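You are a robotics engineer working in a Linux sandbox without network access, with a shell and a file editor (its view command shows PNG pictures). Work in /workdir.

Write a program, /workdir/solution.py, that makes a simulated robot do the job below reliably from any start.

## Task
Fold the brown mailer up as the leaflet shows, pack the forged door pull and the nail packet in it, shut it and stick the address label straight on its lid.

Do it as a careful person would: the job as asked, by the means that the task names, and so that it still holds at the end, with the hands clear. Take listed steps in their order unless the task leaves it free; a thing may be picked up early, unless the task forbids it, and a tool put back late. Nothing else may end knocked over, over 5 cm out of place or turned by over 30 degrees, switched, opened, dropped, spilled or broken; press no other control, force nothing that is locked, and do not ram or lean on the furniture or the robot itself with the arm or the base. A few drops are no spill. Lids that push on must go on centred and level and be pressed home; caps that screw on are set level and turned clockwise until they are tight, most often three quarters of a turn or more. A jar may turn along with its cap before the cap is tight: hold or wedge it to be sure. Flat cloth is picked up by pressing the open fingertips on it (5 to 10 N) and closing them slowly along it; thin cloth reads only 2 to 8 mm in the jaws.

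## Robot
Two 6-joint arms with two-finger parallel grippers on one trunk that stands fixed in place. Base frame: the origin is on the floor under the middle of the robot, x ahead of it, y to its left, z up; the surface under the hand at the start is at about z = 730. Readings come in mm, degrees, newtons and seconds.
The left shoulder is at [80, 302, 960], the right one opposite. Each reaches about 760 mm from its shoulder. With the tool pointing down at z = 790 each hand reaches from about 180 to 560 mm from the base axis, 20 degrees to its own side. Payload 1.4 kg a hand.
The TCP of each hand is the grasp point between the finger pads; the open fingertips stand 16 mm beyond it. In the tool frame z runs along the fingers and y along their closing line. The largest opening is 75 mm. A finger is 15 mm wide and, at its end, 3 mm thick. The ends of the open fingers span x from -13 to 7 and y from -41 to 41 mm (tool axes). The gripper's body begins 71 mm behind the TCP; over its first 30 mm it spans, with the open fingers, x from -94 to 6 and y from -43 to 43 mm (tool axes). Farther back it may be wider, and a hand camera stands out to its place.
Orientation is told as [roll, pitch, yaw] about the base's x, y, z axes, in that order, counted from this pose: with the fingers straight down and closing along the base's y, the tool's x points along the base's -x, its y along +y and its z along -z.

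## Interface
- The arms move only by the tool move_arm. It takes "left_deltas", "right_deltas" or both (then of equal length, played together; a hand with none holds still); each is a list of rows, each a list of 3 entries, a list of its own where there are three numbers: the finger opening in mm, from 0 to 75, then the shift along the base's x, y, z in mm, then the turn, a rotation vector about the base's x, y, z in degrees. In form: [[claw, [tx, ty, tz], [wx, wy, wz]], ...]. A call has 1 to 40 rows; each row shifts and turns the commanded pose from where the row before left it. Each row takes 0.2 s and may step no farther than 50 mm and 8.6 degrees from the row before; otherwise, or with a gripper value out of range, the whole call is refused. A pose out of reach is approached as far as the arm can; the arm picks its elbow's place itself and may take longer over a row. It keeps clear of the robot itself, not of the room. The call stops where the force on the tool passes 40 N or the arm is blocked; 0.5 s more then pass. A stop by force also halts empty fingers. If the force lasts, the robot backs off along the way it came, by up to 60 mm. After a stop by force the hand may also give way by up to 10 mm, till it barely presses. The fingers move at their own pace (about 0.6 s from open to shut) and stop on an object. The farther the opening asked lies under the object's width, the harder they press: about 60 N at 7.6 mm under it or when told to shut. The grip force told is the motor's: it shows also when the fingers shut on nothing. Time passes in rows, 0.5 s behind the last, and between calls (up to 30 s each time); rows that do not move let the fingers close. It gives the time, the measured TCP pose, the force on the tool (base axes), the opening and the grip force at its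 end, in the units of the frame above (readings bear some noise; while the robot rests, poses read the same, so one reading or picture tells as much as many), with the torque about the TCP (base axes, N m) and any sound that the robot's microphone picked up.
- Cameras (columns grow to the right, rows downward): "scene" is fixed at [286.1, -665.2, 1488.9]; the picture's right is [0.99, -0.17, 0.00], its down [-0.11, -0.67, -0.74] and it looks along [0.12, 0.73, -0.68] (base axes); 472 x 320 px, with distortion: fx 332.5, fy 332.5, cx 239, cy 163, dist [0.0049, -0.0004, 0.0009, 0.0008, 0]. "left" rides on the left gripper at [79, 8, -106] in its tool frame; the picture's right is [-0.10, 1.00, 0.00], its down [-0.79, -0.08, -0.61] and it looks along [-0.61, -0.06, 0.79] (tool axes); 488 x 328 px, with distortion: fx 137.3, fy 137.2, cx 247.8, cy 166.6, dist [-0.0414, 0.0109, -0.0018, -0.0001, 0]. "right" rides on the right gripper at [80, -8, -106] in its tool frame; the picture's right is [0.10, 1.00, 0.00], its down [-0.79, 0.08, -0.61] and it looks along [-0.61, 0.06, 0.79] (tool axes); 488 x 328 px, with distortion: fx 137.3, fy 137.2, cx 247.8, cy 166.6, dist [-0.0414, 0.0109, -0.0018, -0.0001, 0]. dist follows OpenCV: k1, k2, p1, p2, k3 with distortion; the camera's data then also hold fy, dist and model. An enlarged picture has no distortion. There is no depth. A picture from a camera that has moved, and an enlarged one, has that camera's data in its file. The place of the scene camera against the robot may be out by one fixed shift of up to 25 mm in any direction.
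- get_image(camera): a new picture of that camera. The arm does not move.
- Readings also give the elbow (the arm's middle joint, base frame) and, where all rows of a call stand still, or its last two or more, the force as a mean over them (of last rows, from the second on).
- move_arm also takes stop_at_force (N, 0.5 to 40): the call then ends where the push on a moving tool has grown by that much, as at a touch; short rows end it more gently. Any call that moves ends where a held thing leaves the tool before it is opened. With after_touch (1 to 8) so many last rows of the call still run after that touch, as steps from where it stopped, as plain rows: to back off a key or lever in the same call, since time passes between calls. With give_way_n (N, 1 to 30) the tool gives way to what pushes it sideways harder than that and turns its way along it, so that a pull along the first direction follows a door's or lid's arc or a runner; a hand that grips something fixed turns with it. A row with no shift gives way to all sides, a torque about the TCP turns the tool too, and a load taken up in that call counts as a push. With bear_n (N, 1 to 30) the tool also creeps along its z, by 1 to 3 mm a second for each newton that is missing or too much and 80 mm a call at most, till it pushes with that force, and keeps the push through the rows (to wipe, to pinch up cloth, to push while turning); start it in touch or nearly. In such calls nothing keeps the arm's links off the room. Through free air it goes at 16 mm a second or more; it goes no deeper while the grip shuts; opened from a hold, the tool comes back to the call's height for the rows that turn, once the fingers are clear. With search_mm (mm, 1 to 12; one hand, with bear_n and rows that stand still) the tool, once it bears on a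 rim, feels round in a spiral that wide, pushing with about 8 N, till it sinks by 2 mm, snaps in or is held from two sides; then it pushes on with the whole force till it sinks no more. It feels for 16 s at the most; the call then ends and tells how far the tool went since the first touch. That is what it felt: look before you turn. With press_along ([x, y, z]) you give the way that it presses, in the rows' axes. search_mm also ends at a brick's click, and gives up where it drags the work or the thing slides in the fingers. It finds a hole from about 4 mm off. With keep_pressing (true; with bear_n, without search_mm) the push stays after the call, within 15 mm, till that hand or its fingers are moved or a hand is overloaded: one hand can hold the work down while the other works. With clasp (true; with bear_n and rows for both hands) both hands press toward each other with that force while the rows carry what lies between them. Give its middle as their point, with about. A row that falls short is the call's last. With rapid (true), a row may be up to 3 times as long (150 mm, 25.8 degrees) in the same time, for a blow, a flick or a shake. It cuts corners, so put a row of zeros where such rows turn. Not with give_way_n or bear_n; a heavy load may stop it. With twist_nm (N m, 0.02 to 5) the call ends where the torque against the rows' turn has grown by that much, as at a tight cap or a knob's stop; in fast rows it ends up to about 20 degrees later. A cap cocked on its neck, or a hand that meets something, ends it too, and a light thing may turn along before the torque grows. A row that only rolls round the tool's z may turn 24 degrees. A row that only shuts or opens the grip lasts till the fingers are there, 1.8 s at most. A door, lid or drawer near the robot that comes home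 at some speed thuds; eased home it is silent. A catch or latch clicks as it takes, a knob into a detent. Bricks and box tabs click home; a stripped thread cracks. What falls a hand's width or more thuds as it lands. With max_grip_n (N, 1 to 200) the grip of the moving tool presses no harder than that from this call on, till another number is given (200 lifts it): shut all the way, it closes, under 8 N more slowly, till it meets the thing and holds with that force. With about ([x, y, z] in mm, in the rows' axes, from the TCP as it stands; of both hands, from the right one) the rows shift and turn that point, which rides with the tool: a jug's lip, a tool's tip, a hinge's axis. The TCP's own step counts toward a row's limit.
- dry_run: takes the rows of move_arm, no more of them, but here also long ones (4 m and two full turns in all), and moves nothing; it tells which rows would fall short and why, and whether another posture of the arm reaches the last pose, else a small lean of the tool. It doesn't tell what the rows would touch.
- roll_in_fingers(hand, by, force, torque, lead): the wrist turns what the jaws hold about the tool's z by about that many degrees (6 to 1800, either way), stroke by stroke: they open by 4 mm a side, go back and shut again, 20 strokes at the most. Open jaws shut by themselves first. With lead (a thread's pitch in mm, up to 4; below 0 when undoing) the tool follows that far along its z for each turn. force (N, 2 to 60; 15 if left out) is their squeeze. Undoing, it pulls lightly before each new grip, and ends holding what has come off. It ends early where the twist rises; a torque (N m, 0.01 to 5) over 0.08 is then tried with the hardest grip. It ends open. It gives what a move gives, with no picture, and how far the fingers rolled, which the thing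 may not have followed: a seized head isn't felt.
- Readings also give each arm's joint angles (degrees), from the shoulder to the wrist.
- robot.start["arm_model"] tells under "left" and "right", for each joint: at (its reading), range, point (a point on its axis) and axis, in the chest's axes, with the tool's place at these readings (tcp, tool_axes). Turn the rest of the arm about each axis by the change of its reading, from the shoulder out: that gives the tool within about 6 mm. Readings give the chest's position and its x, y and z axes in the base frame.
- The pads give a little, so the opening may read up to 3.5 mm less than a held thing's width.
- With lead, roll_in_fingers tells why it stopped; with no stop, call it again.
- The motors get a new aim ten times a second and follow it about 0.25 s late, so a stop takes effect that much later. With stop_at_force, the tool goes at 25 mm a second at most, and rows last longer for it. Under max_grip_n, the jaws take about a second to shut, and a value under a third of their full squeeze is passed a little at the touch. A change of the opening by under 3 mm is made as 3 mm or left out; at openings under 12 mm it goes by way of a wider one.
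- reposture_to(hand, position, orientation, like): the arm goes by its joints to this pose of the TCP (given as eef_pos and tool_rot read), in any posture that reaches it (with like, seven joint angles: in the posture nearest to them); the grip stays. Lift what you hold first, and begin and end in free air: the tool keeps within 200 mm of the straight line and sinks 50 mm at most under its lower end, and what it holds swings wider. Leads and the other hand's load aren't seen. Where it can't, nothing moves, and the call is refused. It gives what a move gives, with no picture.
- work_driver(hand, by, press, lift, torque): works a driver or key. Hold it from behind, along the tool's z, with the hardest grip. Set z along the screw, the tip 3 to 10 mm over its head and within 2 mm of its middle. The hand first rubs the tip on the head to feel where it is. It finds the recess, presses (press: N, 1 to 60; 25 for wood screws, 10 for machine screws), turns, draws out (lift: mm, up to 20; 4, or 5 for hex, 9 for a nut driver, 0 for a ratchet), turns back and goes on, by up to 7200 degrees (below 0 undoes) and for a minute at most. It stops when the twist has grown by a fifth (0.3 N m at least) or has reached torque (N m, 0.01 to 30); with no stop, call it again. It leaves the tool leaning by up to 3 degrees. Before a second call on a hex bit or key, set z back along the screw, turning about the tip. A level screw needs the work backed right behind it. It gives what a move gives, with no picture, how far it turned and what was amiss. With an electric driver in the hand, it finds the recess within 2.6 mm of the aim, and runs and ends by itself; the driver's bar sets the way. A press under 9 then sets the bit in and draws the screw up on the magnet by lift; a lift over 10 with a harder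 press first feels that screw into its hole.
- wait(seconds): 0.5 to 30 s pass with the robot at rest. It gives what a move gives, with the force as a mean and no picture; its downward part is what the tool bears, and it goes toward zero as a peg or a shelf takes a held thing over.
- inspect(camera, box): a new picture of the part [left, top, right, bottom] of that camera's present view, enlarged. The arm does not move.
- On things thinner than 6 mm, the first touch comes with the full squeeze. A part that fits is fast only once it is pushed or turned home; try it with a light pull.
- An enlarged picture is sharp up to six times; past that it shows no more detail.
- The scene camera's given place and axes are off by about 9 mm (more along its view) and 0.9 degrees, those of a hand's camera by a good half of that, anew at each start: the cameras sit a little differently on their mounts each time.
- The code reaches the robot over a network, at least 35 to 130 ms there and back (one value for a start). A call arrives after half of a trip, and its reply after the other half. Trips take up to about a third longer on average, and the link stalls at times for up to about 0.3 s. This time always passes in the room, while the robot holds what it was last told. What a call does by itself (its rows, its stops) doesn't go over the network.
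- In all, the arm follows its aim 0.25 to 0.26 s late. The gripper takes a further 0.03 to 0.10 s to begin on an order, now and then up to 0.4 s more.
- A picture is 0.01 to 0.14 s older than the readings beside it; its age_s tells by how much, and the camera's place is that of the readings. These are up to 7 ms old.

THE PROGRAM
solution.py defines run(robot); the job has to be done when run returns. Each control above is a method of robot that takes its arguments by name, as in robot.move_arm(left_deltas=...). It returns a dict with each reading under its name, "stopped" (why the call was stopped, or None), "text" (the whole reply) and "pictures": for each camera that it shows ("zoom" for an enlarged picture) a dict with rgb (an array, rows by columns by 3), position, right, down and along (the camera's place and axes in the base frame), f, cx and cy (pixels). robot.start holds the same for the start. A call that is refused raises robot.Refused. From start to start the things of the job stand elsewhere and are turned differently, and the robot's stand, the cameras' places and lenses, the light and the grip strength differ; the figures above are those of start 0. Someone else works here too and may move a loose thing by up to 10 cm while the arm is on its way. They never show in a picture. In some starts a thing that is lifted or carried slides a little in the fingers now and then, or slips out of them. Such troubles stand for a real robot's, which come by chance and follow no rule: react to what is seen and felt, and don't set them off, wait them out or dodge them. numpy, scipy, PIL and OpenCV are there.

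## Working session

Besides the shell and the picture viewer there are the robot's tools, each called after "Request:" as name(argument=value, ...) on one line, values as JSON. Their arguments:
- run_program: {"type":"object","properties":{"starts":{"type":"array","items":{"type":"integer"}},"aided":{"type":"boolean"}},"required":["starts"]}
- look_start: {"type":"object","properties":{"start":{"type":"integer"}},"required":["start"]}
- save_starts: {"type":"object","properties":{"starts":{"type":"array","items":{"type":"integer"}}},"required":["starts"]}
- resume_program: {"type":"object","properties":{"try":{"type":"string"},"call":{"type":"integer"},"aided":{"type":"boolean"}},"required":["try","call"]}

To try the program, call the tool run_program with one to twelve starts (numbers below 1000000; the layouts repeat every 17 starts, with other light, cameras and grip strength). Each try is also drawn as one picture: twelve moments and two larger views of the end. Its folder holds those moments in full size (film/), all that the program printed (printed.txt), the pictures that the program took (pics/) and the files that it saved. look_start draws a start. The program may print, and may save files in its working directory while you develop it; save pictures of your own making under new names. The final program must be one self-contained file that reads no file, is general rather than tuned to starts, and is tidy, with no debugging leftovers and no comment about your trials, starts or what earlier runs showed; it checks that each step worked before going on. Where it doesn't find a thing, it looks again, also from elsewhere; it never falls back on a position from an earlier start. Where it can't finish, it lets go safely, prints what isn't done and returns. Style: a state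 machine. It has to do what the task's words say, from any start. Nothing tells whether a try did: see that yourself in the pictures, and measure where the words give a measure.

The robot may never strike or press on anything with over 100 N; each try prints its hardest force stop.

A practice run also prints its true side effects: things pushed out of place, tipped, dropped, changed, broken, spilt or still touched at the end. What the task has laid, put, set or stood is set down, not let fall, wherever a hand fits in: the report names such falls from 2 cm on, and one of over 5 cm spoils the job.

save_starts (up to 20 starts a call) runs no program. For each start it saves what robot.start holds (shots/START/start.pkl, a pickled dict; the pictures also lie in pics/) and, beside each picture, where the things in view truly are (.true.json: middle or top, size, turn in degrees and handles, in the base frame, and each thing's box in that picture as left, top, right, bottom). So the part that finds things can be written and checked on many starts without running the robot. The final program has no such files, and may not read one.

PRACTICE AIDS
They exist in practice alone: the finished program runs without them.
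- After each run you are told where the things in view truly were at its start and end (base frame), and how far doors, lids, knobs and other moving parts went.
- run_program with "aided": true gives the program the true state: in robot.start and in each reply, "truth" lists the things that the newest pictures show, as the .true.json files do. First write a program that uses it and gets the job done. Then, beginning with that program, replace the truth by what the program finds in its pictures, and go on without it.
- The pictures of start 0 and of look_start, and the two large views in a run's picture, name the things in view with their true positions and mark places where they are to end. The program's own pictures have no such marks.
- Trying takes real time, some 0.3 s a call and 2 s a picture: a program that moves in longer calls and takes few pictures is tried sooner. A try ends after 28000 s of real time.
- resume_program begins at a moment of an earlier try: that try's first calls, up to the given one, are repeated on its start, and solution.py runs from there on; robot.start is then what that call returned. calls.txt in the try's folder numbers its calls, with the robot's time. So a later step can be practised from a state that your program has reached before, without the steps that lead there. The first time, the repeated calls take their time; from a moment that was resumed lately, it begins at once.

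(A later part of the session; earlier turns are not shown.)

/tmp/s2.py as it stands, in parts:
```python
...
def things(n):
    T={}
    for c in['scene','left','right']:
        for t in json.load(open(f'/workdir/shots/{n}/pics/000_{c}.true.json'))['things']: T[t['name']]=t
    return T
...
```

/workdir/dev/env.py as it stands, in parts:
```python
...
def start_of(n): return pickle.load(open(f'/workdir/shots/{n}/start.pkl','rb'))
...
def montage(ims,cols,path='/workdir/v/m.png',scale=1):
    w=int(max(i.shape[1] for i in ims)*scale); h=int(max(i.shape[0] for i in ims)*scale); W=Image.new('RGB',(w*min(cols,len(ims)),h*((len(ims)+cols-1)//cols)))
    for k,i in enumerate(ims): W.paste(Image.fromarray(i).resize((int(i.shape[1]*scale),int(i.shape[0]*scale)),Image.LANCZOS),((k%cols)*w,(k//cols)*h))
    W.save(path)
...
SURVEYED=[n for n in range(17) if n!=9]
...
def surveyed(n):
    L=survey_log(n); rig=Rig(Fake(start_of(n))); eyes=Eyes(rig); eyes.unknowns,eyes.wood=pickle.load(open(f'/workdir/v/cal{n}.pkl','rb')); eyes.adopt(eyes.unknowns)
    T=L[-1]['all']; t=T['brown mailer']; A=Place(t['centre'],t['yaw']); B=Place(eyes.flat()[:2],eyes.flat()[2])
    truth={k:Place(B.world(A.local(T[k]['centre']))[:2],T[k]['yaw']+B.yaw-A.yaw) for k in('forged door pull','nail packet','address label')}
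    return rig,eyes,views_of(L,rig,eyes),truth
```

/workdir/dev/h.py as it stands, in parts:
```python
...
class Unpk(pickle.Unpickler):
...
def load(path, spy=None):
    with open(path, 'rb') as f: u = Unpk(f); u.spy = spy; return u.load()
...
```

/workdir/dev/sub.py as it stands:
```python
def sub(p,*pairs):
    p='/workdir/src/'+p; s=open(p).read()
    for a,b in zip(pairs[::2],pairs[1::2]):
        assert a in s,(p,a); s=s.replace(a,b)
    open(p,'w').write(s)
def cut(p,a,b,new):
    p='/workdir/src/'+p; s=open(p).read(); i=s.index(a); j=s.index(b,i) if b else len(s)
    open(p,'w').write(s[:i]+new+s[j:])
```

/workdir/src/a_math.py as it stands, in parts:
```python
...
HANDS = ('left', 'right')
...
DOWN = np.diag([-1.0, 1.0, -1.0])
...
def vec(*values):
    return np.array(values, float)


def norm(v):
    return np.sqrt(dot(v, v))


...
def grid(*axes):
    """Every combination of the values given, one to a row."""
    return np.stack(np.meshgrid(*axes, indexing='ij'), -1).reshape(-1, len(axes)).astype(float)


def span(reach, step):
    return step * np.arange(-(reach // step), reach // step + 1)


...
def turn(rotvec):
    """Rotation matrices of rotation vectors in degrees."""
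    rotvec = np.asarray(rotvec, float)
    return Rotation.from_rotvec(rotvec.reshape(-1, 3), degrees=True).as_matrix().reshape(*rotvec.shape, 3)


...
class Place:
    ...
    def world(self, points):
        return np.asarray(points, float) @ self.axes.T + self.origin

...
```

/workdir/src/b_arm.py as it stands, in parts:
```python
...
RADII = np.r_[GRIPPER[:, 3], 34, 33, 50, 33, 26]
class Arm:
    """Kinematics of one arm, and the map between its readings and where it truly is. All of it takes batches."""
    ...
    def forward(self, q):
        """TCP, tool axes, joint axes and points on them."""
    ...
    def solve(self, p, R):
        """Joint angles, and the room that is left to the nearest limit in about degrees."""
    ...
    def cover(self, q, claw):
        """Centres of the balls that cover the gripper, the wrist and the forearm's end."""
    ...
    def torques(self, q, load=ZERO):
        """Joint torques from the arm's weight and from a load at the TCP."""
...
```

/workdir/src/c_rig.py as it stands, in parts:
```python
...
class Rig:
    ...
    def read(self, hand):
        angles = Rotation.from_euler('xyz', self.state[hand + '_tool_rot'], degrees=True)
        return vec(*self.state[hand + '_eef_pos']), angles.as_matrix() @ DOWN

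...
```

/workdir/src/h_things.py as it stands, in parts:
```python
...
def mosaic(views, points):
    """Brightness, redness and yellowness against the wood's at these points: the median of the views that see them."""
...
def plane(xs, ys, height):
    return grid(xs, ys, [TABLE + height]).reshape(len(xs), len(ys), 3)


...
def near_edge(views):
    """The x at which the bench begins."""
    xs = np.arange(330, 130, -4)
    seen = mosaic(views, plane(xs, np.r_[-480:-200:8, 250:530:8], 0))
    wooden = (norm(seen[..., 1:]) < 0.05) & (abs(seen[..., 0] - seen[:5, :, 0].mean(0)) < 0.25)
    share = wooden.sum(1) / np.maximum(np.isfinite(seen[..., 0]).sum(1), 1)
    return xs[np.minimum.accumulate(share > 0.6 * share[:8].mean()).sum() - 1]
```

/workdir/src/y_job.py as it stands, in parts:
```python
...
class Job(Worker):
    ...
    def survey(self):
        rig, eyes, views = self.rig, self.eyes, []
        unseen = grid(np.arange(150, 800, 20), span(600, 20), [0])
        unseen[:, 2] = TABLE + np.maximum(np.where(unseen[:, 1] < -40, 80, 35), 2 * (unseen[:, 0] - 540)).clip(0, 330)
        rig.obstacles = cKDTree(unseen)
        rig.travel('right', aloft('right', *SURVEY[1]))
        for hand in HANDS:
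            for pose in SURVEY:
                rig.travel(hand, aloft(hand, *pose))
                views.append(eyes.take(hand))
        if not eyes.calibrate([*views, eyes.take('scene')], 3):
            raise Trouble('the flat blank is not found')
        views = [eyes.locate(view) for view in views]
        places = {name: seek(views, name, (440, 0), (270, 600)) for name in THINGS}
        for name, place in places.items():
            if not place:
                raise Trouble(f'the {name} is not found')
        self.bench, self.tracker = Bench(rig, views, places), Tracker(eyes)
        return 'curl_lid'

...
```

Request:
resume_program(try="075_start13", call=264, aided=true)

```text
start 13: the program ran to its end; ended at 1081 s after 396 calls; force stops 0; side effects: none; picture: runs/076_start13/film.png
truly, at the start (base frame, mm): brown mailer middle [439.0, 127.0, 731.0], turned 141.0 degrees; forged door pull middle [475.0, 286.0, 744.0], turned -7.0 degrees; brown mailer inside top [436.0, 124.0, 733.0], turned 141.0 degrees; nail packet middle [590.0, 365.0, 739.0], turned -127.0 degrees; address label middle [559.0, -179.0, 805.0], turned -87.0 degrees; brown mailer tuck flap middle [293.0, -54.0, 731.0], turned to -0.0 degrees (shut 90.0, open 0.0); brown mailer lid middle [340.0, 4.0, 731.0], turned to -0.0 degrees (shut 90.0, open 0.0); brown mailer right lid wing middle [265.0, 63.0, 731.0], turned to 0.0 degrees (shut 90.0, open 0.0); brown mailer right front ear middle [404.0, 256.0, 731.0], turned to -0.0 degrees (shut 90.0, open 0.0); brown mailer left lid wing middle [414.0, -57.0, 731.0], turned to 0.0 degrees (shut 90.0, open 0.0); brown mailer right inner wall middle [306.0, 234.0, 731.0], turned to 0.0 degrees (shut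 90.0, open 0.0); brown mailer back wall middle [389.0, 65.0, 731.0], turned to -0.0 degrees (shut 90.0, open 0.0); brown mailer right wall top middle [328.0, 216.0, 731.0], turned to 0.0 degrees (shut 90.0, open 0.0); brown mailer right outer wall middle [350.0, 198.0, 731.0], turned to -0.0 degrees (shut 90.0, open 0.0); brown mailer right back ear middle [306.0, 134.0, 731.0], turned to 0.0 degrees (shut 90.0, open 0.0); brown mailer front wall middle [489.0, 188.0, 731.0], turned to 0.0 degrees (shut 90.0, open 0.0)
truly, at the end (base frame, mm): brown mailer middle [392.0, 143.0, 731.0], turned -76.0 degrees; nail packet middle [590.0, 365.0, 739.0], turned -127.0 degrees; address label middle [559.0, -179.0, 805.0], turned -87.0 degrees; brown mailer front wall middle [340.0, 130.0, 757.0], turned to 90.3 degrees (shut 90.0, open 0.0); brown mailer right wall top middle [413.0, 61.0, 783.0], turned to 80.6 degrees (shut 90.0, open 0.0); brown mailer right outer wall middle [413.0, 57.0, 757.0], turned to 89.5 degrees (shut 90.0, open 0.0); brown mailer right inner wall middle [412.0, 64.0, 759.0], turned to 98.5 degrees (shut 90.0, open 0.0); brown mailer right lid wing middle [471.0, 65.0, 836.0], turned to -1.2 degrees (shut 90.0, open 0.0); brown mailer left wall top middle [371.0, 226.0, 783.0], turned to 80.6 degrees (shut 90.0, open 0.0); brown mailer left inner wall middle [372.0, 222.0, 759.0], turned to 98.5 degrees (shut 90.0, open 0.0); brown mailer lid middle [447.0, 157.0, 835.0], turned to -2.8 degrees (shut 90.0, open 0.0); brown mailer back wall middle [444.0, 156.0, 757.0], turned to 89.6 degrees (shut 90.0, open 0.0); brown mailer left outer wall middle [370.0, 229.0, 757.0], turned to 89.5 degrees (shut 90.0, open 0.0); brown mailer tuck flap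 middle [448.0, 157.0, 909.0], turned to 8.6 degrees (shut 90.0, open 0.0); brown mailer left lid wing middle [424.0, 250.0, 836.0], turned to 0.2 degrees (shut 90.0, open 0.0); grooved corner post middle [498.0, -839.0, 740.0], turned -90.0 degrees
truly, parts that move: brown mailer tuck flap turns from 90 (shut) to 0 (open) degrees: -0 at the start, -0 to 35.5 on the way, 8.6 at the end; brown mailer lid turns from 90 (shut) to 0 (open) degrees: -0 at the start, -21.6 to 40.9 on the way, -2.8 at the end; brown mailer right lid wing turns from 90 (shut) to 0 (open) degrees: 0 at the start, -1.2 to 0.1 on the way, -1.2 at the end; brown mailer right front ear turns from 90 (shut) to 0 (open) degrees: -0 at the start, -69.5 to 146 on the way, 89.5 at the end; brown mailer left lid wing turns from 90 (shut) to 0 (open) degrees: 0 at the start, 0 to 0.3 on the way, 0.2 at the end; brown mailer right inner wall turns from 90 (shut) to 0 (open) degrees: 0 at the start, 0 to 108.4 on the way, 98.5 at the end; brown mailer back wall turns from 90 (shut) to 0 (open) degrees: -0 at the start, -0.2 to 153 on the way, 89.6 at the end; brown mailer right wall top turns from 90 (shut) to 0 (open) degrees: 0 at the start, 0 to 98.9 on the way, 80.6 at the end
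pack: a pose is out of reach
pack: right hand out of reach, approached as far as the arm can: row 10 (row 10: the arm would meet the robot's body; short by 15.0 mm and 6.0 degrees)
pack: left hand out of reach, approached as far as the arm can: row 9 (row 9: the arm would meet the robot's body; short by 12.0 mm and 5.0 degrees)
TROUBLE #660 pack: left hand out of reach, approached as far as the arm can: row 9 (row 9: the arm would meet the robot's body; short by 12.0 mm and 5.0 degrees) [('step', 544), ('pack', 461), ('transfer', 217)]
pack @660 cpu 61 wall 986
```

```bash
cd /workdir; grep -v "move_arm\| wait " runs/076_start13/trace.txt | cut -c1-150 | grep -v "station" | tail -32; ./tr 076_start13 575 660 | sed 's/lF[^g]*g75.0//g; s/rF[^g]*g75.0//g' | cut -c1-2500
```

```text
#394 watch (430,56,-84) fr89 ba88 tu7 fe+-39 be+-24 fe-91 be-90 o-90 t-80 i-99 
#408 watch (380,148,-80) fr89 ba88 tu7 fe+-39 be+-24 fe-91 be-90 o-90 t-80 i-99 
#422 watch (381,147,-81) fr89 ba88 tu7 fe+-39 be+-24 fe-91 be-90 o-90 t-80 i-99 
#436 watch (381,149,-81) fr89 ba88 tu7 fe+-39 be+-24 fe-91 be-90 o-90 t-80 i-99 
#444 hold_box (382,148,-80) fr90 ba88 tu7 fe+-39 be+-24 fe-91 be-90 o-90 t-80 i-99 
#457 ears (382,148,-80) fr90 ba88 tu7 fe+87 be+-24 fe-91 be-90 o-90 t-80 i-98 
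#471 ears (382,148,-80) fr90 ba89 tu7 fe+87 be+82 fe-91 be-90 o-90 t-80 i-98 
#479 watch (382,146,-80) fr90 ba89 tu7 fe+87 be+82 fe-91 be-90 o-90 t-80 i-98 
== side_wall @479 cpu 21
#482 watch (382,146,-80) fr90 ba89 tu7 fe+87 be+82 fe-91 be-90 o-90 t-80 i-98 
#496 watch (380,147,-80) fr90 ba89 tu7 fe+87 be+82 fe-91 be-90 o-90 t-80 i-98 
#510 watch (379,147,-80) fr90 ba89 tu7 fe+87 be+82 fe-91 be-90 o-90 t-81 i-98 
#524 watch (381,149,-80) fr90 ba89 tu7 fe+87 be+82 fe-91 be-90 o-90 t-81 i-98 
#538 watch (382,150,-80) fr90 ba89 tu7 fe+87 be+82 fe-91 be-90 o-90 t-81 i-98 
#552 watch (376,142,-81) fr90 ba89 tu7 fe+87 be+82 fe-91 be-90 o-90 t-81 i-98 
#560 hold_box (377,140,-81) fr90 ba89 tu7 fe+87 be+82 fe-91 be-90 o-90 t-81 i-98 
#567 side_wall (379,136,-81) fr90 ba89 tu7 fe+87 be+82 o+10 t+6 i+6 fe-91 be-90 o-90 t-81 i-98 
#578 side_wall (379,137,-81) fr90 ba89 tu7 fe+90 be+89 o+89 t+99 i+30 fe-91 be-90 o-90 t-81 i-98 
clicks 1
#602 watch (379,135,-81) fr90 ba89 tu7 fe+90 be+89 o+90 t+81 i+98 fe-91 be-90 o-90 t-81 i-98 
== pack @602 cpu 34
#605 watch (379,135,-81) fr90 ba89 tu7 fe+90 be+89 o+90 t+81 i+98 fe-91 be-90 o-90 t-81 i-98 
== pack @623 cpu 46
#628 watch (386,134,-77) fr90 ba90 li-3 tu9 fe+90 be+90 o+90 t+81 i+98 fe-91 be-90 o-90 t-81 i-98 
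TROUBLE pack a pose is out of reach
== pack @635 cpu 50
#640 watch (386,134,-77) fr90 ba90 li-3 tu9 fe+90 be+90 o+90 t+81 i+98 fe-91 be-90 o-90 t-81 i-98 
TROUBLE pack right hand out of reach, approached as far as the arm can: row 10 (row 10: the arm would meet the robot's body; short by 15.0 mm and 6.0 
== pack @648 cpu 52
#653 watch (386,134,-77) fr90 ba90 li-3 tu9 fe+90 be+90 o+90 t+81 i+98 fe-91 be-90 o-90 t-81 i-98 
TROUBLE pack left hand out of reach, approached as far as the arm can: row 9 (row 9: the arm would meet the robot's body; short by 12.0 mm and 5.0 deg
TROUBLE #660 pack: left hand out of reach, approached as far as the arm can: row 9 (row 9: the arm would meet the robot's body; short by 12.0 mm and 5
575 side_wall:432 lF[0 -2 16] g2.0 rF[-4 -4 4] g50.4;#578 side_wall (379,137,-81) fr90 ba89 tu7 fe+90 be+89 o+89 t+99 i+30 fe-91 be-90 o-90 t-81 i-98;579 side_wall:435 lF[1 -1 16] g2.0 rF[-6 -4 4] g32.4;580 side_wall:436 lF[-1 0 16] g2.0 rF[-2 -2 -1] g8.4;581 wait side_wall:437 lF[0 0 15] g2.0 rF[0 0 -1] g8.4;582 side_wall:438 lF[0 0 14] g2.0 rF[-3 -4 1] g9.2;583 wait side_wall:439 lF[1 -1 15] g2.0 rF[-4 -5 1] g9.2;584 side_wall:441 lF[0 0 14] g2.0 rF[-1 2 14] g9.2 click, click;585 side_wall:441 lF[0 0 15] g2.0 rF[-1 2 16] g9.4;586 side_wall:441 lF[1 0 14] g2.0 rF[0 1 15] g9.4;587 side_wall:442 lF[0 0 13] g2.0 rF[2 4 -5] g9.6;588 wait side_wall:443 lF[0 -1 15] g2.0 rF[2 4 -6] g9.6;589 side_wall:444 lF[0 -1 14] g2.0 rF[0 0 -4] g39.6;590 side_wall:445 lF[0 -2 14] g2.0 rF[5 4 -2] g39.6;clicks 1;591 side_wall:447 lF[0 -1 13] g2.0 rF[-6 -4 1] g39.6;592 side_wall:448 lF[0 0 12] g2.0 rF[-1 0 3] g39.6;593 side_wall:449 lF[0 -1 14] g2.0 rF[-2 -3 2] g39.6;594 side_wall:450 lF[1 0 13] g2.0 rF[1 0 -2] g39.6;595 side_wall:451/leave_wall:182 lF[4 -1 -2] g2.0 rF[0 0 -4] g39.6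;596 side_wall:451/leave_wall:183 lF[-1 1 -2] g40.0 rF[0 1 -3] g39.6;597 side_wall:451/leave_wall:184 lF[0 0 -3] g40.0 rF[0 0 -3] g39.6;598 watch:65/face:72 lF[0 -1 -3] g40.0 rF[0 0 -3] g74.6;599 watch:65/face:72  rF[2 1 -2] g74.6;#602 watch (379,135,-81) fr90 ba89 tu7 fe+90 be+89 o+90 t+81 i+98 fe-91 be-90 o-90 t-81 i-98;== pack @602 cpu 34;#605 watch (379,135,-81) fr90 ba89 tu7 fe+90 be+89 o+90 t+81 i+98 fe-91 be-90 o-90 t-81 i-98;606 spot:194/face:72  rF[1 2 -2] g74.6;608 spot:194/face:72  rF[0 2 -1] g74.6;610 transfer:208/retire:172  rF[3 -4 0] g74.6;611 pack:461/transfer:217  rF[2 -3 0] g74.6;613 pack:461/transfer:222 lF[0 -1 4] g40.0 rF[1 -3 0] g74.6;614 pack:461/transfer:223 lF[-1 1 2] g40.0 rF[1 -2 -1] g74.6;615 pack:461/transfer:224 lF[-1 1 3] g9.0 rF[2 -1 0] g74.6;616 pack:461/transfer:228 lF[0 0 -4] g9.0 rF[2 -2 0] g74.6;617 pack:461/transfer:230 lF[-2 1 0] g9.0 rF[2 -2 -1] g74.6;620 pack:461/transfer:232 lF[1 0 1] g9.0 rF[1 -1 0] g74.6;621 pack:461/transfer:233 lF[0 0 3] g9.0 rF[2 -1 -1] g74.6;622 pack:461/transfer:238 lF[-5 3 1] g23.0 rF[1 0 0] g74.6;623 pack:461/transfer:239 lF[0 0 -3] g23.0 rF[0 -1 -1] g74.6;== pack @623 cpu 46;624 watch:65/face:72 lF[-1 0 -3] g74.8 rF[0 0 0] g74.6;625 watch:65/face:72 lF[0 -1 -2] g74.8 rF[0 -1 -2] g74.6;#628 watch (386,134,-77) fr90 ba90 li-3 tu9 fe+90 be+90 o+90 t+81 i+98 fe-91 be-90 o-90 t-81 i-98;629 spot:194/face:72 lF[2 0 0] g74.8 rF[3 3 0] g74.6
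```

```bash
cd /workdir; cat > dev/lag.py <<'E'
exec(open('/workdir/dev/env.py').read())
import sys
for run in sys.argv[1:]:
    M=pickle.load(open(f'/workdir/runs/{run}/moves.pkl','rb')); st=start_of(int(run.split('start')[1]))
    for h in HANDS:
        arm=Arm(st,h); X=[]; play=None
        for m in M:
            rows=m['k'].get(h+'_deltas')
            if not rows: continue
            p,R=m['cmd'][h]; P=[p]; RR=[R]
            for c,d,w in rows: P.append(P[-1]+d); RR.append(turn(w)@RR[-1])
            q=arm.solve(np.array(P),np.array(RR))[0]
            if play is None: play=q[0].copy()
            for qq in q: play=np.clip(play,qq-0.6,qq+0.6)
            r=m['r']; qr=arm.solve(vec(*r[h+'_eef_pos']),Rotation.from_euler('xyz',r[h+'_tool_rot'],degrees=True).as_matrix()@DOWN)[0]
            if norm(vec(*r[h+'_wrist_force']))<12 and abs(r[h+'_wrist_force'][2])<6 and not r['stopped'] and r[h+'_eef_pos'][2]>800: X.append(np.r_[qr-q[-1],(q[-1]-play)/0.6,arm.torques(q[-1])[0]])
        X=np.array(X); print(run,h,len(X))
        for j in range(6):
            ok=abs(X[:,6+j])>0.99; A=np.c_[X[ok,6+j],np.ones(ok.sum()),X[ok,12+j]]; c=np.linalg.lstsq(A,X[ok,j],rcond=None)[0]
            print(' j',j,ok.sum(),'rms %.2f'%np.sqrt((X[ok,j]**2).mean()),'dir %.2f const %.2f grav %.3f'%tuple(c),'res %.2f'%(A@c-X[ok,j]).std())
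E
python3 dev/lag.py 076_start13
```

```text
076_start13 left 62
 j 0 51 rms 2.35 dir -0.41 const -0.51 grav 0.000 res 2.26
 j 1 56 rms 0.88 dir -0.27 const 0.60 grav -0.058 res 0.79
 j 2 54 rms 1.82 dir -0.45 const 1.74 grav -0.367 res 1.77
 j 3 60 rms 1.46 dir -1.00 const -0.06 grav -0.148 res 1.05
 j 4 58 rms 1.66 dir -0.83 const -0.62 grav 2.044 res 1.30
 j 5 59 rms 2.51 dir -1.29 const -0.25 grav 89.028 res 2.10
076_start13 right 74
 j 0 63 rms 1.23 dir -0.25 const -0.52 grav 0.000 res 1.09
 j 1 68 rms 0.96 dir -0.49 const 0.29 grav -0.072 res 0.71
 j 2 65 rms 1.15 dir -0.44 const -0.53 grav 0.050 res 1.03
 j 3 72 rms 1.42 dir -0.79 const -0.05 grav 1.488 res 0.82
 j 4 62 rms 1.05 dir -0.80 const -0.02 grav 0.389 res 0.65
 j 5 65 rms 2.35 dir -1.07 const -1.26 grav 145.526 res 1.67
```

```bash
cd /workdir; python3 - <<'E'
s=open('dev/lag.py').read()
s=s.replace("arm.torques(q[-1])[0]])","arm.torques(q[-1])[0],q[-1]-q[-2],m['n'],len(rows)])").replace("r[h+'_eef_pos'][2]>800","r[h+'_eef_pos'][2]>770")
s=s[:s.index("        for j in range(6)")]+'''        for j in range(6):
            o=[]
            for lo,hi in ((0,1.2),(1.2,4),(4,30)):
                ok=(abs(X[:,6+j])>0.99)&(abs(X[:,18+j])>=lo)&(abs(X[:,18+j])<hi)
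                for s in (1,-1):
                    k=ok&(X[:,6+j]*s>0)
                    o.append('%d:%s'%(k.sum(),np.percentile(X[k,j],(20,50,80)).round(1) if k.sum()>2 else ''))
            print(j,*o)
        print('big',X[abs(X[:,:6]).max(1)>3][:,[24,25,0,1,2,3,4,5]].round(1).tolist())
'''
open('dev/lag.py','w').write(s)
E
python3 dev/lag.py 076_start13
```

```text
076_start13 left 70
0 12:[-0.3 -0.2  0. ] 9:[-0.3 -0.1  0.2] 18:[-0.4 -0.3 -0.1] 16:[-0.4 -0.1  0. ] 1: 3:[-0.1  0.2  0.3]
1 10:[-0.2  0.2  0.5] 18:[0.4 0.6 0.8] 14:[-0.2  0.1  0.3] 10:[0.2 0.4 0.6] 4:[-0.4 -0.2 -0. ] 6:[0.2 0.3 0.5]
2 20:[-0.8 -0.4 -0.2] 13:[-0.4  0.   0.3] 8:[-0.4 -0.1 -0. ] 17:[-0.4 -0.   0.5] 2: 2:
3 11:[-0.4 -0.2  0. ] 16:[0.3 0.6 0.8] 13:[-1.4 -1.  -0.4] 11:[0.7 1.  1.2] 11:[-2.1 -1.8 -1.6] 5:[1.4 1.7 2.2]
4 13:[-0.9 -0.7 -0.4] 15:[0.3 0.6 0.8] 18:[-1.3 -0.8 -0.7] 15:[0.8 0.9 1. ] 2: 2:
5 10:[-1.3 -1.  -0.6] 7:[-0.3 -0.   0.1] 7:[-1.4 -1.  -0.8] 11:[-0.1  0.2  1.3] 14:[-2.5 -2.3 -1.9] 17:[0.4 1.1 1.3]
big [[304.0, 5.0, 0.4, 0.3, 0.0, 3.1, -0.6, 1.3], [313.0, 3.0, 0.5, 0.4, 0.2, -3.2, 0.8, 1.3], [650.0, 19.0, -0.6, 0.6, -0.1, 1.3, 0.5, -3.1], [660.0, 13.0, -16.6, -5.5, 12.8, -6.1, -10.7, 16.2]]
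076_start13 right 137
0 68:[-0.6 -0.4 -0.3] 22:[-0.7 -0.3 -0.1] 12:[-0.6 -0.5 -0.4] 13:[-0.8 -0.3  0. ] 2: 5:[-0.1  0.1  0.2]
1 44:[-1.1 -1.  -0.7] 17:[-0.3 -0.1  0.3] 27:[-1.4 -0.8 -0.5] 17:[-0.2 -0.1  0.2] 8:[-1.2 -1.  -0.3] 11:[0.2 0.4 0.7]
2 17:[-1.2 -0.5 -0. ] 22:[-0.6 -0.2  0.2] 20:[-1.7 -0.8  0.4] 24:[-1.   0.1  1. ] 2: 1:
3 24:[0.1 1.  1.9] 47:[0.4 0.6 1.2] 24:[-0.8 -0.3  0.3] 21:[1.2 1.4 2.1] 6:[-0.5  0.2  0.7] 6:[1.7 2.1 2.2]
4 34:[-1.  -0.4  0.1] 28:[0.  0.7 0.9] 16:[-1.7 -0.9 -0.7] 13:[0.7 1.3 1.6] 0: 2:
5 33:[-2.7 -2.1 -1.7] 22:[-1.3 -0.8 -0.6] 15:[-2.6 -2.2 -2.1] 13:[-1.1 -0.5 -0.1] 5:[-3.6 -3.4 -3. ] 8:[0.1 0.5 1.2]
big [[445.0, 14.0, -0.7, -0.1, -1.3, 4.3, 0.1, -3.5], [458.0, 5.0, -0.6, -0.4, -0.8, 0.9, -1.4, -3.4], [459.0, 4.0, -0.5, -0.4, -1.4, 3.1, -1.1, -2.6], [460.0, 1.0, -0.6, 0.6, -2.1, 3.2, -1.2, -2.6], [475.0, 4.0, -0.8, 1.2, -2.4, 1.0, 0.2, -3.4], [561.0, 19.0, -0.5, -0.3, -1.8, 4.0, 1.3, -3.9], [568.0, 8.0, -0.7, -0.3, -1.0, 2.9, -0.2, -3.2], [569.0, 9.0, -0.8, -0.3, -0.6, 2.3, -0.4, -3.3], [570.0, 8.0, -0.8, -0.9, -0.6, 3.0, -0.7, -3.3], [590.0, 7.0, -0.8, 0.2, -1.4, 3.1, 0.8, -1.2], [629.0, 13.0, -0.9, 0.2, -0.8, 1.2, 0.8, -3.4], [646.0, 12.0, -9.0, -5.1, 5.3, 2.5, -4.4, 11.9]]
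```

```bash
cd /workdir; ./tr 076_start13 629 660 | sed 's/[lr]F[^g]*g[0-9.]*//g; s/#[^;]*;//g' | cut -c1-1500; cat > dev/t.py <<'E'
exec(open('/workdir/dev/env.py').read())
M=pickle.load(open('/workdir/runs/076_start13/moves.pkl','rb')); st=start_of(13)
for m in M:
    if m['n'] in (646,660):
        h='left' if 'left_deltas' in m['k'] else 'right'; arm=Arm(st,h); p,R=m['cmd'][h]
        for i,(c,d,w) in enumerate(m['k'][h+'_deltas']):
            p=p+d; R=turn(w)@R; q=arm.solve(p,R)[0]; B=arm.cover(q,75); k=(B[:,0]-RADII).argmin()
            if i>=6: print(i+1,p.round(),q.round(),k,B[k].round(),RADII[k],'elbow',arm.forward(q)[3][2].round())
        print([v for k,v in m['r'].items() if 'reach' in k])
E
python3 dev/t.py; ./pv 076_start13 3 0.8 618-619 628
```

```text
629 spot:194/face:72  ;631 spot:194/face:72  ;633 transfer:208/retire:172  ;TROUBLE pack a pose is out of reach;634 let_go:84  ;635 let_go:84  ;== pack @635 cpu 50;636 watch:65/face:72  ;637 watch:65/face:72  ;641 spot:194/face:72  ;643 spot:194/face:72  ;645 transfer:208/retire:172  ;646 pack:461/transfer:217  ;TROUBLE pack right hand out of reach, approached as far as the arm can: row 10 (row 10: the arm would meet the robot's body; short by 15.0 mm and 6.0 degrees);647 let_go:84  ;648 let_go:84  ;== pack @648 cpu 52;649 watch:65/face:72  ;650 watch:65/face:72  ;654 face:74/retire:172  ;655 spot:194/face:75  ;657 spot:194/face:72  ;659 transfer:208/retire:172  ;660 pack:461/transfer:217  ;TROUBLE pack left hand out of reach, approached as far as the arm can: row 9 (row 9: the arm would meet the robot's body; short by 12.0 mm and 5.0 degrees);TROUBLE  short by 12.0 mm and 5.0 degrees) [('step', 544), ('pack', 461), ('transfer', 217)];
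7 [212. -23. 847.] [ 55.  17. 116.  37.  79.   3.] 18 [ 168. -120.  951.] 19.0 elbow [ 117. -219. 1212.]
8 [210. -10. 843.] [ 57.  19. 114.  36.  80.  -0.] 23 [ 174. -121. 1149.] 26.0 elbow [ 117. -210. 1210.]
9 [207.   6. 840.] [ 60.  21. 112.  35.  81.  -4.] 23 [ 169. -108. 1147.] 26.0 elbow [ 117. -200. 1207.]
10 [202.  22. 836.] [ 63.  23. 110.  35.  82.  -9.] 23 [ 162.  -95. 1143.] 26.0 elbow [ 115. -190. 1203.]
11 [196.  38. 833.] [ 67.  25. 108.  34.  83. -13.] 23 [ 155.  -82. 1140.] 26.0 elbow [ 112. -180. 1200.]
12 [189.  55. 830.] [ 70.  27. 106.  33.  84. -17.] 23 [ 146.  -70. 1137.] 26.0 elbow [ 108. -170. 1196.]
["row 10 (row 10: the arm would meet the robot's body; short by 15.0 mm and 6.0 degrees)"]
7 [221.  -9. 813.] [57. 36. 98. 47. 80.  6.] 18 [186.  69. 936.] 19.0 elbow [ 155.  155. 1175.]
8 [213. -21. 814.] [60. 37. 95. 48. 82.  3.] 18 [182.  59. 936.] 19.0 elbow [ 148.  145. 1172.]
9 [205. -34. 816.] [64. 38. 92. 50. 84. -0.] 18 [179.  49. 937.] 19.0 elbow [ 140.  137. 1168.]
10 [195. -47. 818.] [67. 39. 90. 51. 86. -4.] 7 [166. -72. 849.] 20.0 elbow [ 132.  128. 1165.]
11 [184. -59. 821.] [71. 40. 87. 52. 88. -7.] 8 [155. -95. 874.] 24.0 elbow [ 122.  120. 1162.]
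12 [172. -72. 823.] [ 74.  41.  84.  54.  90. -10.] 8 [ 137. -104.  876.] 24.0 elbow [ 112.  113. 1158.]
13 [159. -84. 827.] [ 78.  43.  82.  55.  92. -13.] 8 [ 119. -113.  877.] 24.0 elbow [ 101.  106. 1155.]
["row 9 (row 9: the arm would meet the robot's body; short by 12.0 mm and 5.0 degrees)"]
```

View /workdir/v/m.png

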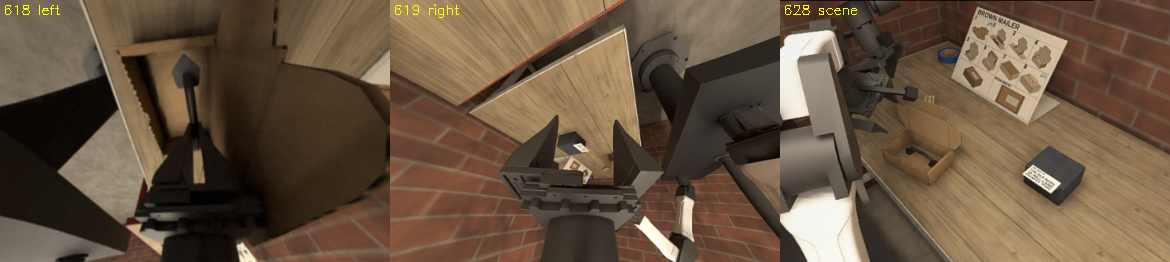

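```bash
cd /workdir; cat src/h_things.py; ./pv 076_start13 4 0.7 630 632 642 644
```

```text
# ---------------------------------------------------------------- finding the other things

# A patch is a level rounded rectangle on a thing: its middle, its half sizes, the radius added to them, the mix
# of brightness, redness and yellowness that is about 1 more inside it, and its sides (-x, +x, -y, +y) that show.
Patch = namedtuple('Patch', 'middle half radius mix sides')
Thing = namedtuple('Thing', 'patches least low high')
THINGS = {
    'pull': Thing([Patch((-48, 0, 3), (0, 0), 14, (-2, 0, 0), (0, 2, 3)), Patch((48, 0, 3), (0, 0), 14, (-2, 0, 0), (1, 2, 3)),
                   Patch((0, 0, 21), (40, 0), 5, (-2, 0, 0), (2, 3))], 0.45, (-67, -15, 0), (67, 15, 30)),
    'packet': Thing([Patch((0, 0, 18), (37.5, 18), 0, (2.5, -8, 3), (0, 1, 2, 3))], 0.5, (-38, -18, 0), (38, 18, 18)),
    'label': Thing([Patch((0, 0, 75), (44.5, 22.5), 0, (1.3, -1, -1), (0, 1, 2, 3)),
                    Patch((0, 60, 75), (59, 56), 0, (-0.5, -2, -2), (0, 1, 3))], 0.38, (-60, -23, 0), (60, 120, 76))}


def mosaic(views, points):
    """Brightness, redness and yellowness against the wood's at these points: the median of the views that see them."""
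    layers = []
    for view in views:
        seen = sample(np.dstack([view.light, view.red, view.yellow, view.depth]), view.pixels(points))
        sight = view.position - points
        far = norm(sight)
        good = (seen[..., 3] > far) & (far < 650) & (sight[..., 2] > 0.3 * far)
        layers.append(np.where(good[..., None], seen[..., :3] - view.wood, np.nan))
    layers = np.sort(layers, 0)
    count = np.isfinite(layers).sum(0)
    return np.take_along_axis(layers, np.stack([(count - 1) // 2, count // 2]), 0).mean(0)


def plane(xs, ys, height):
    return grid(xs, ys, [TABLE + height]).reshape(len(xs), len(ys), 3)


def find(views, name, xs, ys, yaws, floor=0):
    """The place among these that looks most like a thing, and how well it does, from 0 to 1."""
    patches, cell = THINGS[name].patches, xs[1] - xs[0]
    images = [mosaic(views, plane(xs, ys, floor + patch.middle[2])) @ patch.mix for patch in patches]
    scores = np.zeros((len(yaws), len(xs), len(ys)))
    for patch, image in zip(patches, images):
        seen, image = np.isfinite(image).astype(np.float32), np.nan_to_num(image).astype(np.float32)
        offsets = span(norm(vec(*patch.middle[:2])) + norm(vec(*patch.half)) + patch.radius + 12, cell)
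        for score, yaw in zip(scores, yaws):
            local = (plane(offsets, offsets, 0) @ Rz(yaw) - patch.middle)[..., :2]
            beyond = abs(local) - patch.half
            outside = norm(beyond.clip(0)) + beyond.max(-1).clip(None, 0) - patch.radius
            band = outside * np.exp(-0.5 * (outside / (1.5 + cell)) ** 2)
            side = np.where(beyond[..., 0] > beyond[..., 1], local[..., 0] > 0, 2 + (local[..., 1] > 0))
            for k in patch.sides:
                kernels = [(sign * band * (side == k)).clip(0).astype(np.float32) for sign in (-1, 1)]
                (inner, a), (outer, b) = ([cv2.filter2D(values, -1, kernel / kernel.sum(), borderType=cv2.BORDER_CONSTANT)
                                           for values in (image, seen)] for kernel in kernels)
                score += np.tanh(inner / a.clip(0.01) - outer / b.clip(0.01)) * np.minimum(a, b)
    turned, i, j = np.unravel_index(scores.argmax(), scores.shape)
    return Place((xs[i], ys[j]), yaws[turned]), scores.max() / sum(len(patch.sides) for patch in patches)


def seek(views, name, middle, reach, floor=0):
    """Searches a part of the bench for a thing; gives its place, or None."""
    xs, ys = (at + span(far, 4) for at, far in zip(middle, reach))
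    rough, score = find(views, name, xs, ys, np.arange(0, 360 if name == 'label' else 180, 7.5), floor)
    if score < THINGS[name].least:
        return None
    xs, ys = (at + span(140 if name == 'label' else 85, 1) for at in rough.xy)
    return find(views, name, xs, ys, rough.yaw + span(8, 1), floor)[0]


def outline_of(name, place):
    """Points that fill a thing."""
    low, high = THINGS[name].low, THINGS[name].high
    return place.world(grid(*[np.linspace(a, b, int((b - a) / 9) + 2) for a, b in zip(low, high)]))


def furniture(views, feeder):
    """Points that fill whatever stands at the back of the bench. It is taken to rise steeply from its foot."""
    cells = plane(np.arange(480, 820, 5), np.arange(-650, 650, 5), 0)
    _, red, yellow = np.moveaxis(mosaic(views, cells), -1, 0)
    foreign = (red + yellow < -0.17) & (norm(feeder.local(cells)[..., :2] - (0, 85)) > 150)
    behind = np.maximum.accumulate(ndimage.binary_opening(foreign, np.ones((3, 9))), 0).cumsum(0) * 5.0
    return np.concatenate([cells[(behind > 0) & (behind > z / 2)] + z * UP for z in range(0, 340, 12)])


def near_edge(views):
    """The x at which the bench begins."""
    xs = np.arange(330, 130, -4)
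    seen = mosaic(views, plane(xs, np.r_[-480:-200:8, 250:530:8], 0))
    wooden = (norm(seen[..., 1:]) < 0.05) & (abs(seen[..., 0] - seen[:5, :, 0].mean(0)) < 0.25)
    share = wooden.sum(1) / np.maximum(np.isfinite(seen[..., 0]).sum(1), 1)
    return xs[np.minimum.accumulate(share > 0.6 * share[:8].mean()).sum() - 1]
```

View /workdir/v/m.png

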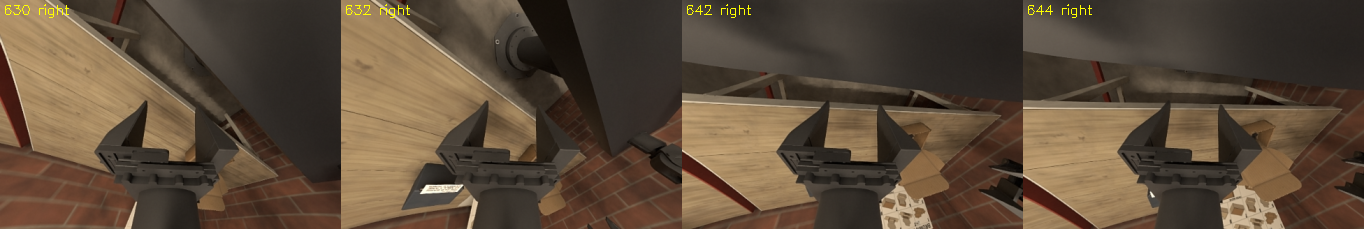

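```bash
cd /workdir; cat dev/env.py; cat > dev/t.py <<'E'
exec(open('/workdir/dev/env.py').read())
exec(open('/workdir/dev/h.py').read().split('REAL =')[0])
class S: pass
def load(path):
    with open(path,'rb') as f: u=Unpk(f); u.spy=None; return u.load()
for run in ['075_start13','074_start13']:
    ck=load(f'/workdir/runs/{run}/ck_46.pkl'); print({k:(p.xy,p.yaw) for k,p in ck['job'].bench.places.items()},ck['job'].bench.edge)
E
python3 dev/t.py
```

```text
"""offline environment: exec this"""
import pickle, json, glob, os, sys, time
for f in sorted(glob.glob('/workdir/src/*.py')): exec(compile(open(f).read(), f, 'exec'))
from PIL import Image, ImageDraw
np.set_printoptions(precision=1, suppress=True, linewidth=200)
def start_of(n): return pickle.load(open(f'/workdir/shots/{n}/start.pkl','rb'))
def truth_of(n):
    T={}
    for c in ['scene','left','right']:
        for t in json.load(open(f'/workdir/shots/{n}/pics/000_{c}.true.json'))['things']: T[t['name']]=t
    return T
def montage(ims,cols,path='/workdir/v/m.png',scale=1):
    w=int(max(i.shape[1] for i in ims)*scale); h=int(max(i.shape[0] for i in ims)*scale); W=Image.new('RGB',(w*min(cols,len(ims)),h*((len(ims)+cols-1)//cols)))
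    for k,i in enumerate(ims): W.paste(Image.fromarray(i).resize((int(i.shape[1]*scale),int(i.shape[0]*scale)),Image.LANCZOS),((k%cols)*w,(k//cols)*h))
    W.save(path)
class Fake:
    def __init__(s,start): s.start=start
def survey_log(n): return pickle.load(open(glob.glob(f'/workdir/runs/07[23]_start{n}/log.pkl')[0],'rb'))
SURVEYED=[n for n in range(17) if n!=9]
def views_of(L,rig,eyes):
    V=[]
    for l in L: rig.state=l['state']; V.append(eyes.locate(View(l['pic'],l['cam'],rig)))
    return V
def draw(view,shape,nudge=np.zeros(6),pairs=None,text='',up=1,img=None):
    im=cv2.resize(view.rgb if img is None else img,None,fx=up,fy=up,interpolation=cv2.INTER_CUBIC); e=edges_of(view,shape); uv=view.pixels(placed(shape,RIM_PANEL[e.index],e.flat),nudge)
    for p,b in zip(uv,e.backed): cv2.circle(im,tuple(np.rint((p+.5)*up-.5).astype(int)),int(up>1),(0,255,255) if b else (0,255,0),-1)
    if pairs is not None:
        for p in pairs[1]:
            if np.isfinite(p).all(): cv2.circle(im,tuple(np.rint((p+.5)*up-.5).astype(int)),0,(255,0,0),-1)
    cv2.putText(im,text,(3,14),0,.5,(255,255,0),1); return im
def surveyed(n):
    L=survey_log(n); rig=Rig(Fake(start_of(n))); eyes=Eyes(rig); eyes.unknowns,eyes.wood=pickle.load(open(f'/workdir/v/cal{n}.pkl','rb')); eyes.adopt(eyes.unknowns)
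    T=L[-1]['all']; t=T['brown mailer']; A=Place(t['centre'],t['yaw']); B=Place(eyes.flat()[:2],eyes.flat()[2])
    truth={k:Place(B.world(A.local(T[k]['centre']))[:2],T[k]['yaw']+B.yaw-A.yaw) for k in('forged door pull','nail packet','address label')}
    return rig,eyes,views_of(L,rig,eyes),truth
{'pull': (array([472., 276.]), np.float64(171.5)), 'packet': (array([ 202., -202.]), np.float64(81.5)), 'label': (array([ 546., -187.]), np.float64(-88.0))} 274
{'pull': (array([472., 276.]), np.float64(172.5)), 'packet': (array([ 203., -202.]), np.float64(84.5)), 'label': (array([ 546., -187.]), np.float64(-88.0))} 274
```

```bash
cd /workdir; cat > dev/t.py <<'E'
exec(open('/workdir/dev/env.py').read())
from multiprocessing import Pool
def one(a):
    rig,eyes,V,T=surveyed(a); V=[v for v in V if v.camera!='scene']; o=f'{a} e{near_edge(V)} '
    P=T['nail packet']; ins=mosaic(V,P.world(grid(span(32,4),span(13,4),[18]))); ring=mosaic(V,P.world(np.r_[grid(span(40,4),(-32,32),[0]),grid((-52,52),span(20,4),[0])]))
    o+=f'pk{P.xy.round()} in{(np.nanmedian(ins,0)*100).round()} sd{(np.nanstd(ins,0)*100).round()} ring{(np.nanmedian(ring,0)*100).round()}'
    P=T['forged door pull']; ins=mosaic(V,P.world(np.r_[grid(span(30,4),(-2,0,2),[22]),grid((-52,-48,48,52),(-7,7),[3])])); ring=mosaic(V,P.world(grid(span(60,4),(-28,28),[0])))
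    o+=f' pl{P.xy.round()} in{(np.nanmedian(ins,0)*100).round()} ring{(np.nanmedian(ring,0)*100).round()}'
    m=mosaic(V,plane(np.arange(760,150,-4),np.arange(640,-640,-4),12)); l=m[...,0]+4.9; r=m[...,1]+.18; y=m[...,2]+.28
    return o.replace('. ',' ').replace('.]',']').replace('  ',' '),np.nan_to_num(np.exp(np.dstack([l+r/2,l-r/2,l-r/2-y]))).clip(0,255).astype(np.uint8)
R=Pool(2).map(one,SURVEYED); print('\n'.join(r[0] for r in R)); montage([r[1] for r in R],4)
E
export OMP_NUM_THREADS=1; python3 dev/t.py
```

```text
0 e266 pk[404 306] in[13 -2 3] sd[5 1 1] ring[-16  1  1] pl[517 423] in[-113  3  -8] ring[-25  1 -0]
1 e202 pk[286 331] in[15 -4 0] sd[8 1 2] ring[-23  0 -0] pl[446 330] in[-109  0 -11] ring[-14 -0 -1]
2 e194 pk[365 252] in[25 -3 2] sd[8 1 2] ring[-10  0 -0] pl[321 336] in[-78  1 -7] ring[-25  0 -1]
3 e250 pk[229 307] in[-3 -2 -1] sd[9 1 3] ring[-33  2  1] pl[354 338] in[-62 -1 -11] ring[-17  2  0]
4 e198 pk[337 336] in[16 -2 2] sd[8 1 1] ring[-18  2  1] pl[491 331] in[-77 -0 -12] ring[-24  1 -1]
5 e266 pk[464 375] in[ 5 -1 4] sd[5 1 1] ring[-22  1  0] pl[573 401] in[-90  2 -4] ring[-28  1 -0]
6 e230 pk[323 219] in[19 -4 2] sd[8 1 1] ring[-16 -1 -1] pl[507 179] in[-88  1 -5] ring[-20  0 -0]
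7 e218 pk[469 439] in[ 5 -2 4] sd[5 1 1] ring[-24  0  0] pl[572 337] in[-112  3  -7] ring[-27 -0 -1]
8 e266 pk[500 386] in[7 0 4] sd[5 1 1] ring[-23  3  1] pl[329 441] in[-114  1 -17] ring[-22  2  0]
10 e198 pk[296 308] in[17 -3 1] sd[12 1 1] ring[-19  0  0] pl[450 305] in[-71 -2 -12] ring[-27  1 -1]
11 e226 pk[424 299] in[11 -1 4] sd[7 1 1] ring[-18  1  0] pl[541 306] in[-96 -2 -11] ring[-20  0 -1]
12 e206 pk[242 268] in[14 -4 1] sd[8 1 1] ring[-28  0 -0] pl[379 316] in[-104  1 -13] ring[-15  1 -1]
13 e270 pk[581 351] in[ 2 -1 4] sd[6 0 1] ring[-22  2  1] pl[465 275] in[-98  3 -5] ring[-21  2 -0]
14 e210 pk[300 446] in[ 5 -1 4] sd[8 1 1] ring[-32  2  1] pl[541 459] in[-99  0 -11] ring[-35  2  0]
15 e222 pk[442 271] in[ 9 -2 2] sd[8 1 1] ring[-22  1 -0] pl[603 188] in[-69 -2 -11] ring[-20  0 -2]
16 e202 pk[247 354] in[ 8 -3 2] sd[9 1 2] ring[-29  0 -0] pl[472 295] in[-80  1 -7] ring[-8 0 -0]
```

View /workdir/v/m.png

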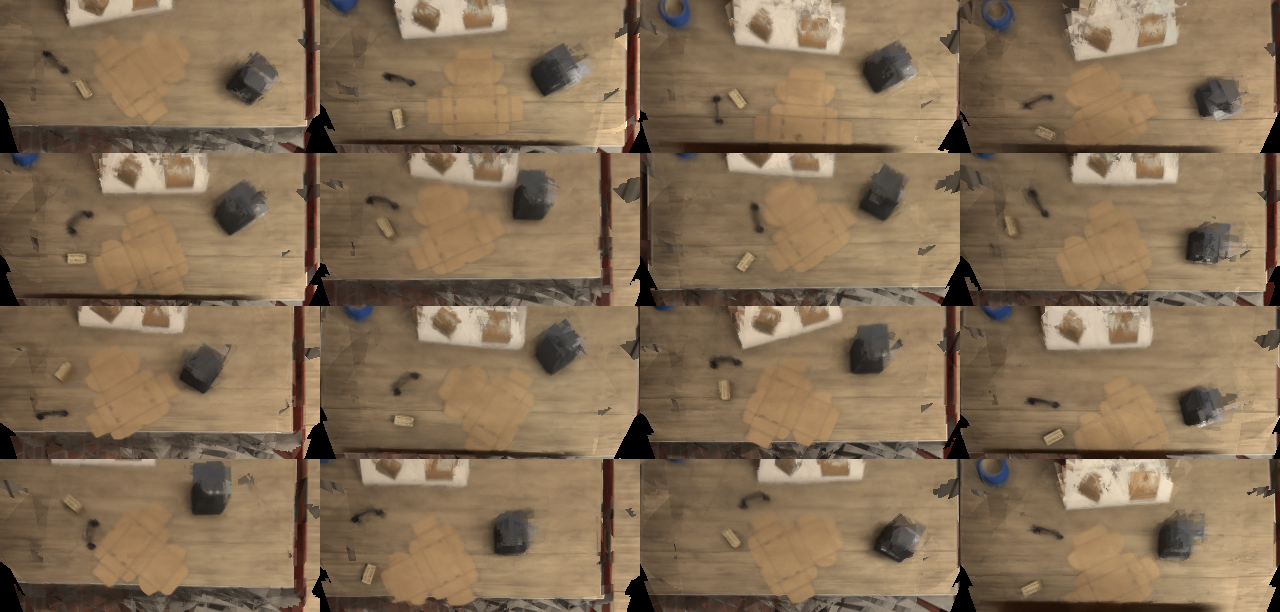

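```bash
cd /workdir; python3 - <<'E'
exec(open('/workdir/dev/sub.py').read())
sub('h_things.py',"def find(views, name, xs, ys, yaws, floor=0):",'''def open_bench(views, xs, ys):
    """From 0 to 1: how far what lies round each of these points looks like the bench or like card."""
    light, red, yellow = np.moveaxis(mosaic(views, plane(xs, ys, 0)), -1, 0)
    plain = (red + yellow > -0.06) & (red < 0.16) & (light > -0.65) & (light < 0.3)
    share, seen = (ndimage.gaussian_filter(1.0 * cells, 40 / (xs[1] - xs[0])) for cells in (plain, np.isfinite(light)))
    return np.clip((share / seen.clip(0.01) - 0.45) / 0.25, 0, 1)


def find(views, name, xs, ys, yaws, floor=0, weight=1):''',
"    turned, i, j = np.unravel_index(scores.argmax()","    scores *= weight\n    turned, i, j = np.unravel_index(scores.argmax()",
"""def seek(views, name, middle, reach, floor=0):""","def seek(views, name, middle, reach):",
"""    rough, score = find(views, name, xs, ys, np.arange(0, 360 if name == 'label' else 180, 7.5), floor)
""","""    turns, weight = (360, 1) if name == 'label' else (180, open_bench(views, xs, ys))
    rough, score = find(views, name, xs, ys, np.arange(0, turns, 7.5), weight=weight)
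""","rough.yaw + span(8, 1), floor)[0]","rough.yaw + span(8, 1))[0]","(0, 1, 3))], 0.38,","(0, 1, 3))], 0.4,")
sub('y_job.py',"(440, 0), (270, 600))","(420, 0), (260, 540))")
s=open('dev/things.py').read().replace("np.arange(edge+20,720,4),span(620,4)","420+span(260,4),span(540,4)").replace("else 180,7.5));","else 180,7.5),weight=1 if name=='label' else open_bench(V,xs,ys));")
open('dev/things.py','w').write(s)
E
export OMP_NUM_THREADS=1; python3 dev/things.py
```

```text
0 e266 | 0.87 0.30 | 0.77 0.49 @664,328 | 0.70 0.29
1 e202 | 0.90 0.44 @236,352 | 0.88 0.58 @216,-168 | 0.58 0.35 @196,304
2 e194 | 0.80 0.37 @168,-304 | 0.87 0.62 @228,324 | 0.60 0.29
3 e250 | 0.69 0.34 | 0.81 0.52 @192,-200 | 0.51 0.25
4 e198 | 0.79 0.48 @180,-344 | 0.86 0.61 @208,-180 | 0.58 0.30
5 e266 | 0.83 0.28 | 0.80 0.59 @648,-448 | 0.69 0.26
6 e230 | 0.83 0.37 @384,-528 | 0.87 0.49 @248,452 | 0.69 0.29
7 e218 | 0.86 0.34 | 0.83 0.44 @244,484 | 0.65 0.30
8 e266 | 0.87 0.29 | 0.75 0.74 @312,-512 | 0.73 0.28
10 e198 | 0.77 0.41 @176,4 | 0.84 0.58 @192,-244 | 0.50 0.23
11 e226 | 0.83 0.32 | 0.83 0.51 @224,152 | 0.66 0.26
12 e206 | 0.91 0.53 @176,-280 | 0.90 0.58 @200,-112 | 0.60 0.25
13 e270 | 0.83 0.26 | 0.72 0.71 @280,-504 | 0.70 0.31
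14 e210 | 0.84 0.38 @248,408 | 0.87 0.66 @316,-460 | 0.70 0.31
15 e222 | 0.73 0.42 @388,-300 | 0.82 0.48 @248,472 | 0.69 0.27
16 e202 | 0.86 0.33 | 0.79 0.61 @196,-224 | 0.62 0.26
074_start9 e274 | 0.75 0.31 | 0.82 0.45 @296,316 | 0.52 0.32 @196,108
075_start13 e274 | 0.83 0.28 | 0.73 0.66 @292,-488 | 0.69 0.32
075_start0 e270 | 0.85 0.26 | 0.76 0.43 @668,332 | 0.68 0.27
075_start6 e238 | 0.83 0.28 | 0.87 0.51 @256,444 | 0.70 0.30
075_start11 e234 | 0.83 0.31 | 0.80 0.49 @252,480 | 0.66 0.29
074_start14 e226 | 0.80 0.37 | 0.88 0.69 @336,-460 | 0.71 0.31
```

```bash
cd /workdir; cat > dev/t.py <<'E'
exec(open('/workdir/dev/env.py').read())
from multiprocessing import Pool
def one(a):
    n,x,y0=a; rig,eyes,V,T=surveyed(n); V=[v for v in V if v.camera!='scene']; o=[]
    for x,y0 in ((x,y0),T['nail packet'].xy):
        m=mosaic(V,plane(x-span(80,1),y0-span(80,1),18)); l=m[...,0]+4.9; r=m[...,1]+.18; y=m[...,2]+.28
        o.append(np.nan_to_num(np.exp(np.dstack([l+r/2,l-r/2,l-r/2-y]))).clip(0,255).astype(np.uint8))
    return o
R=Pool(2).map(one,[(8,312,-512),(14,316,-460),(2,228,324),(4,208,-180),(5,648,-448),(13,280,-504)]); montage([r[k] for k in (0,1) for r in R],6)
E
export OMP_NUM_THREADS=1; python3 dev/t.py
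```

```text
(no output)
```

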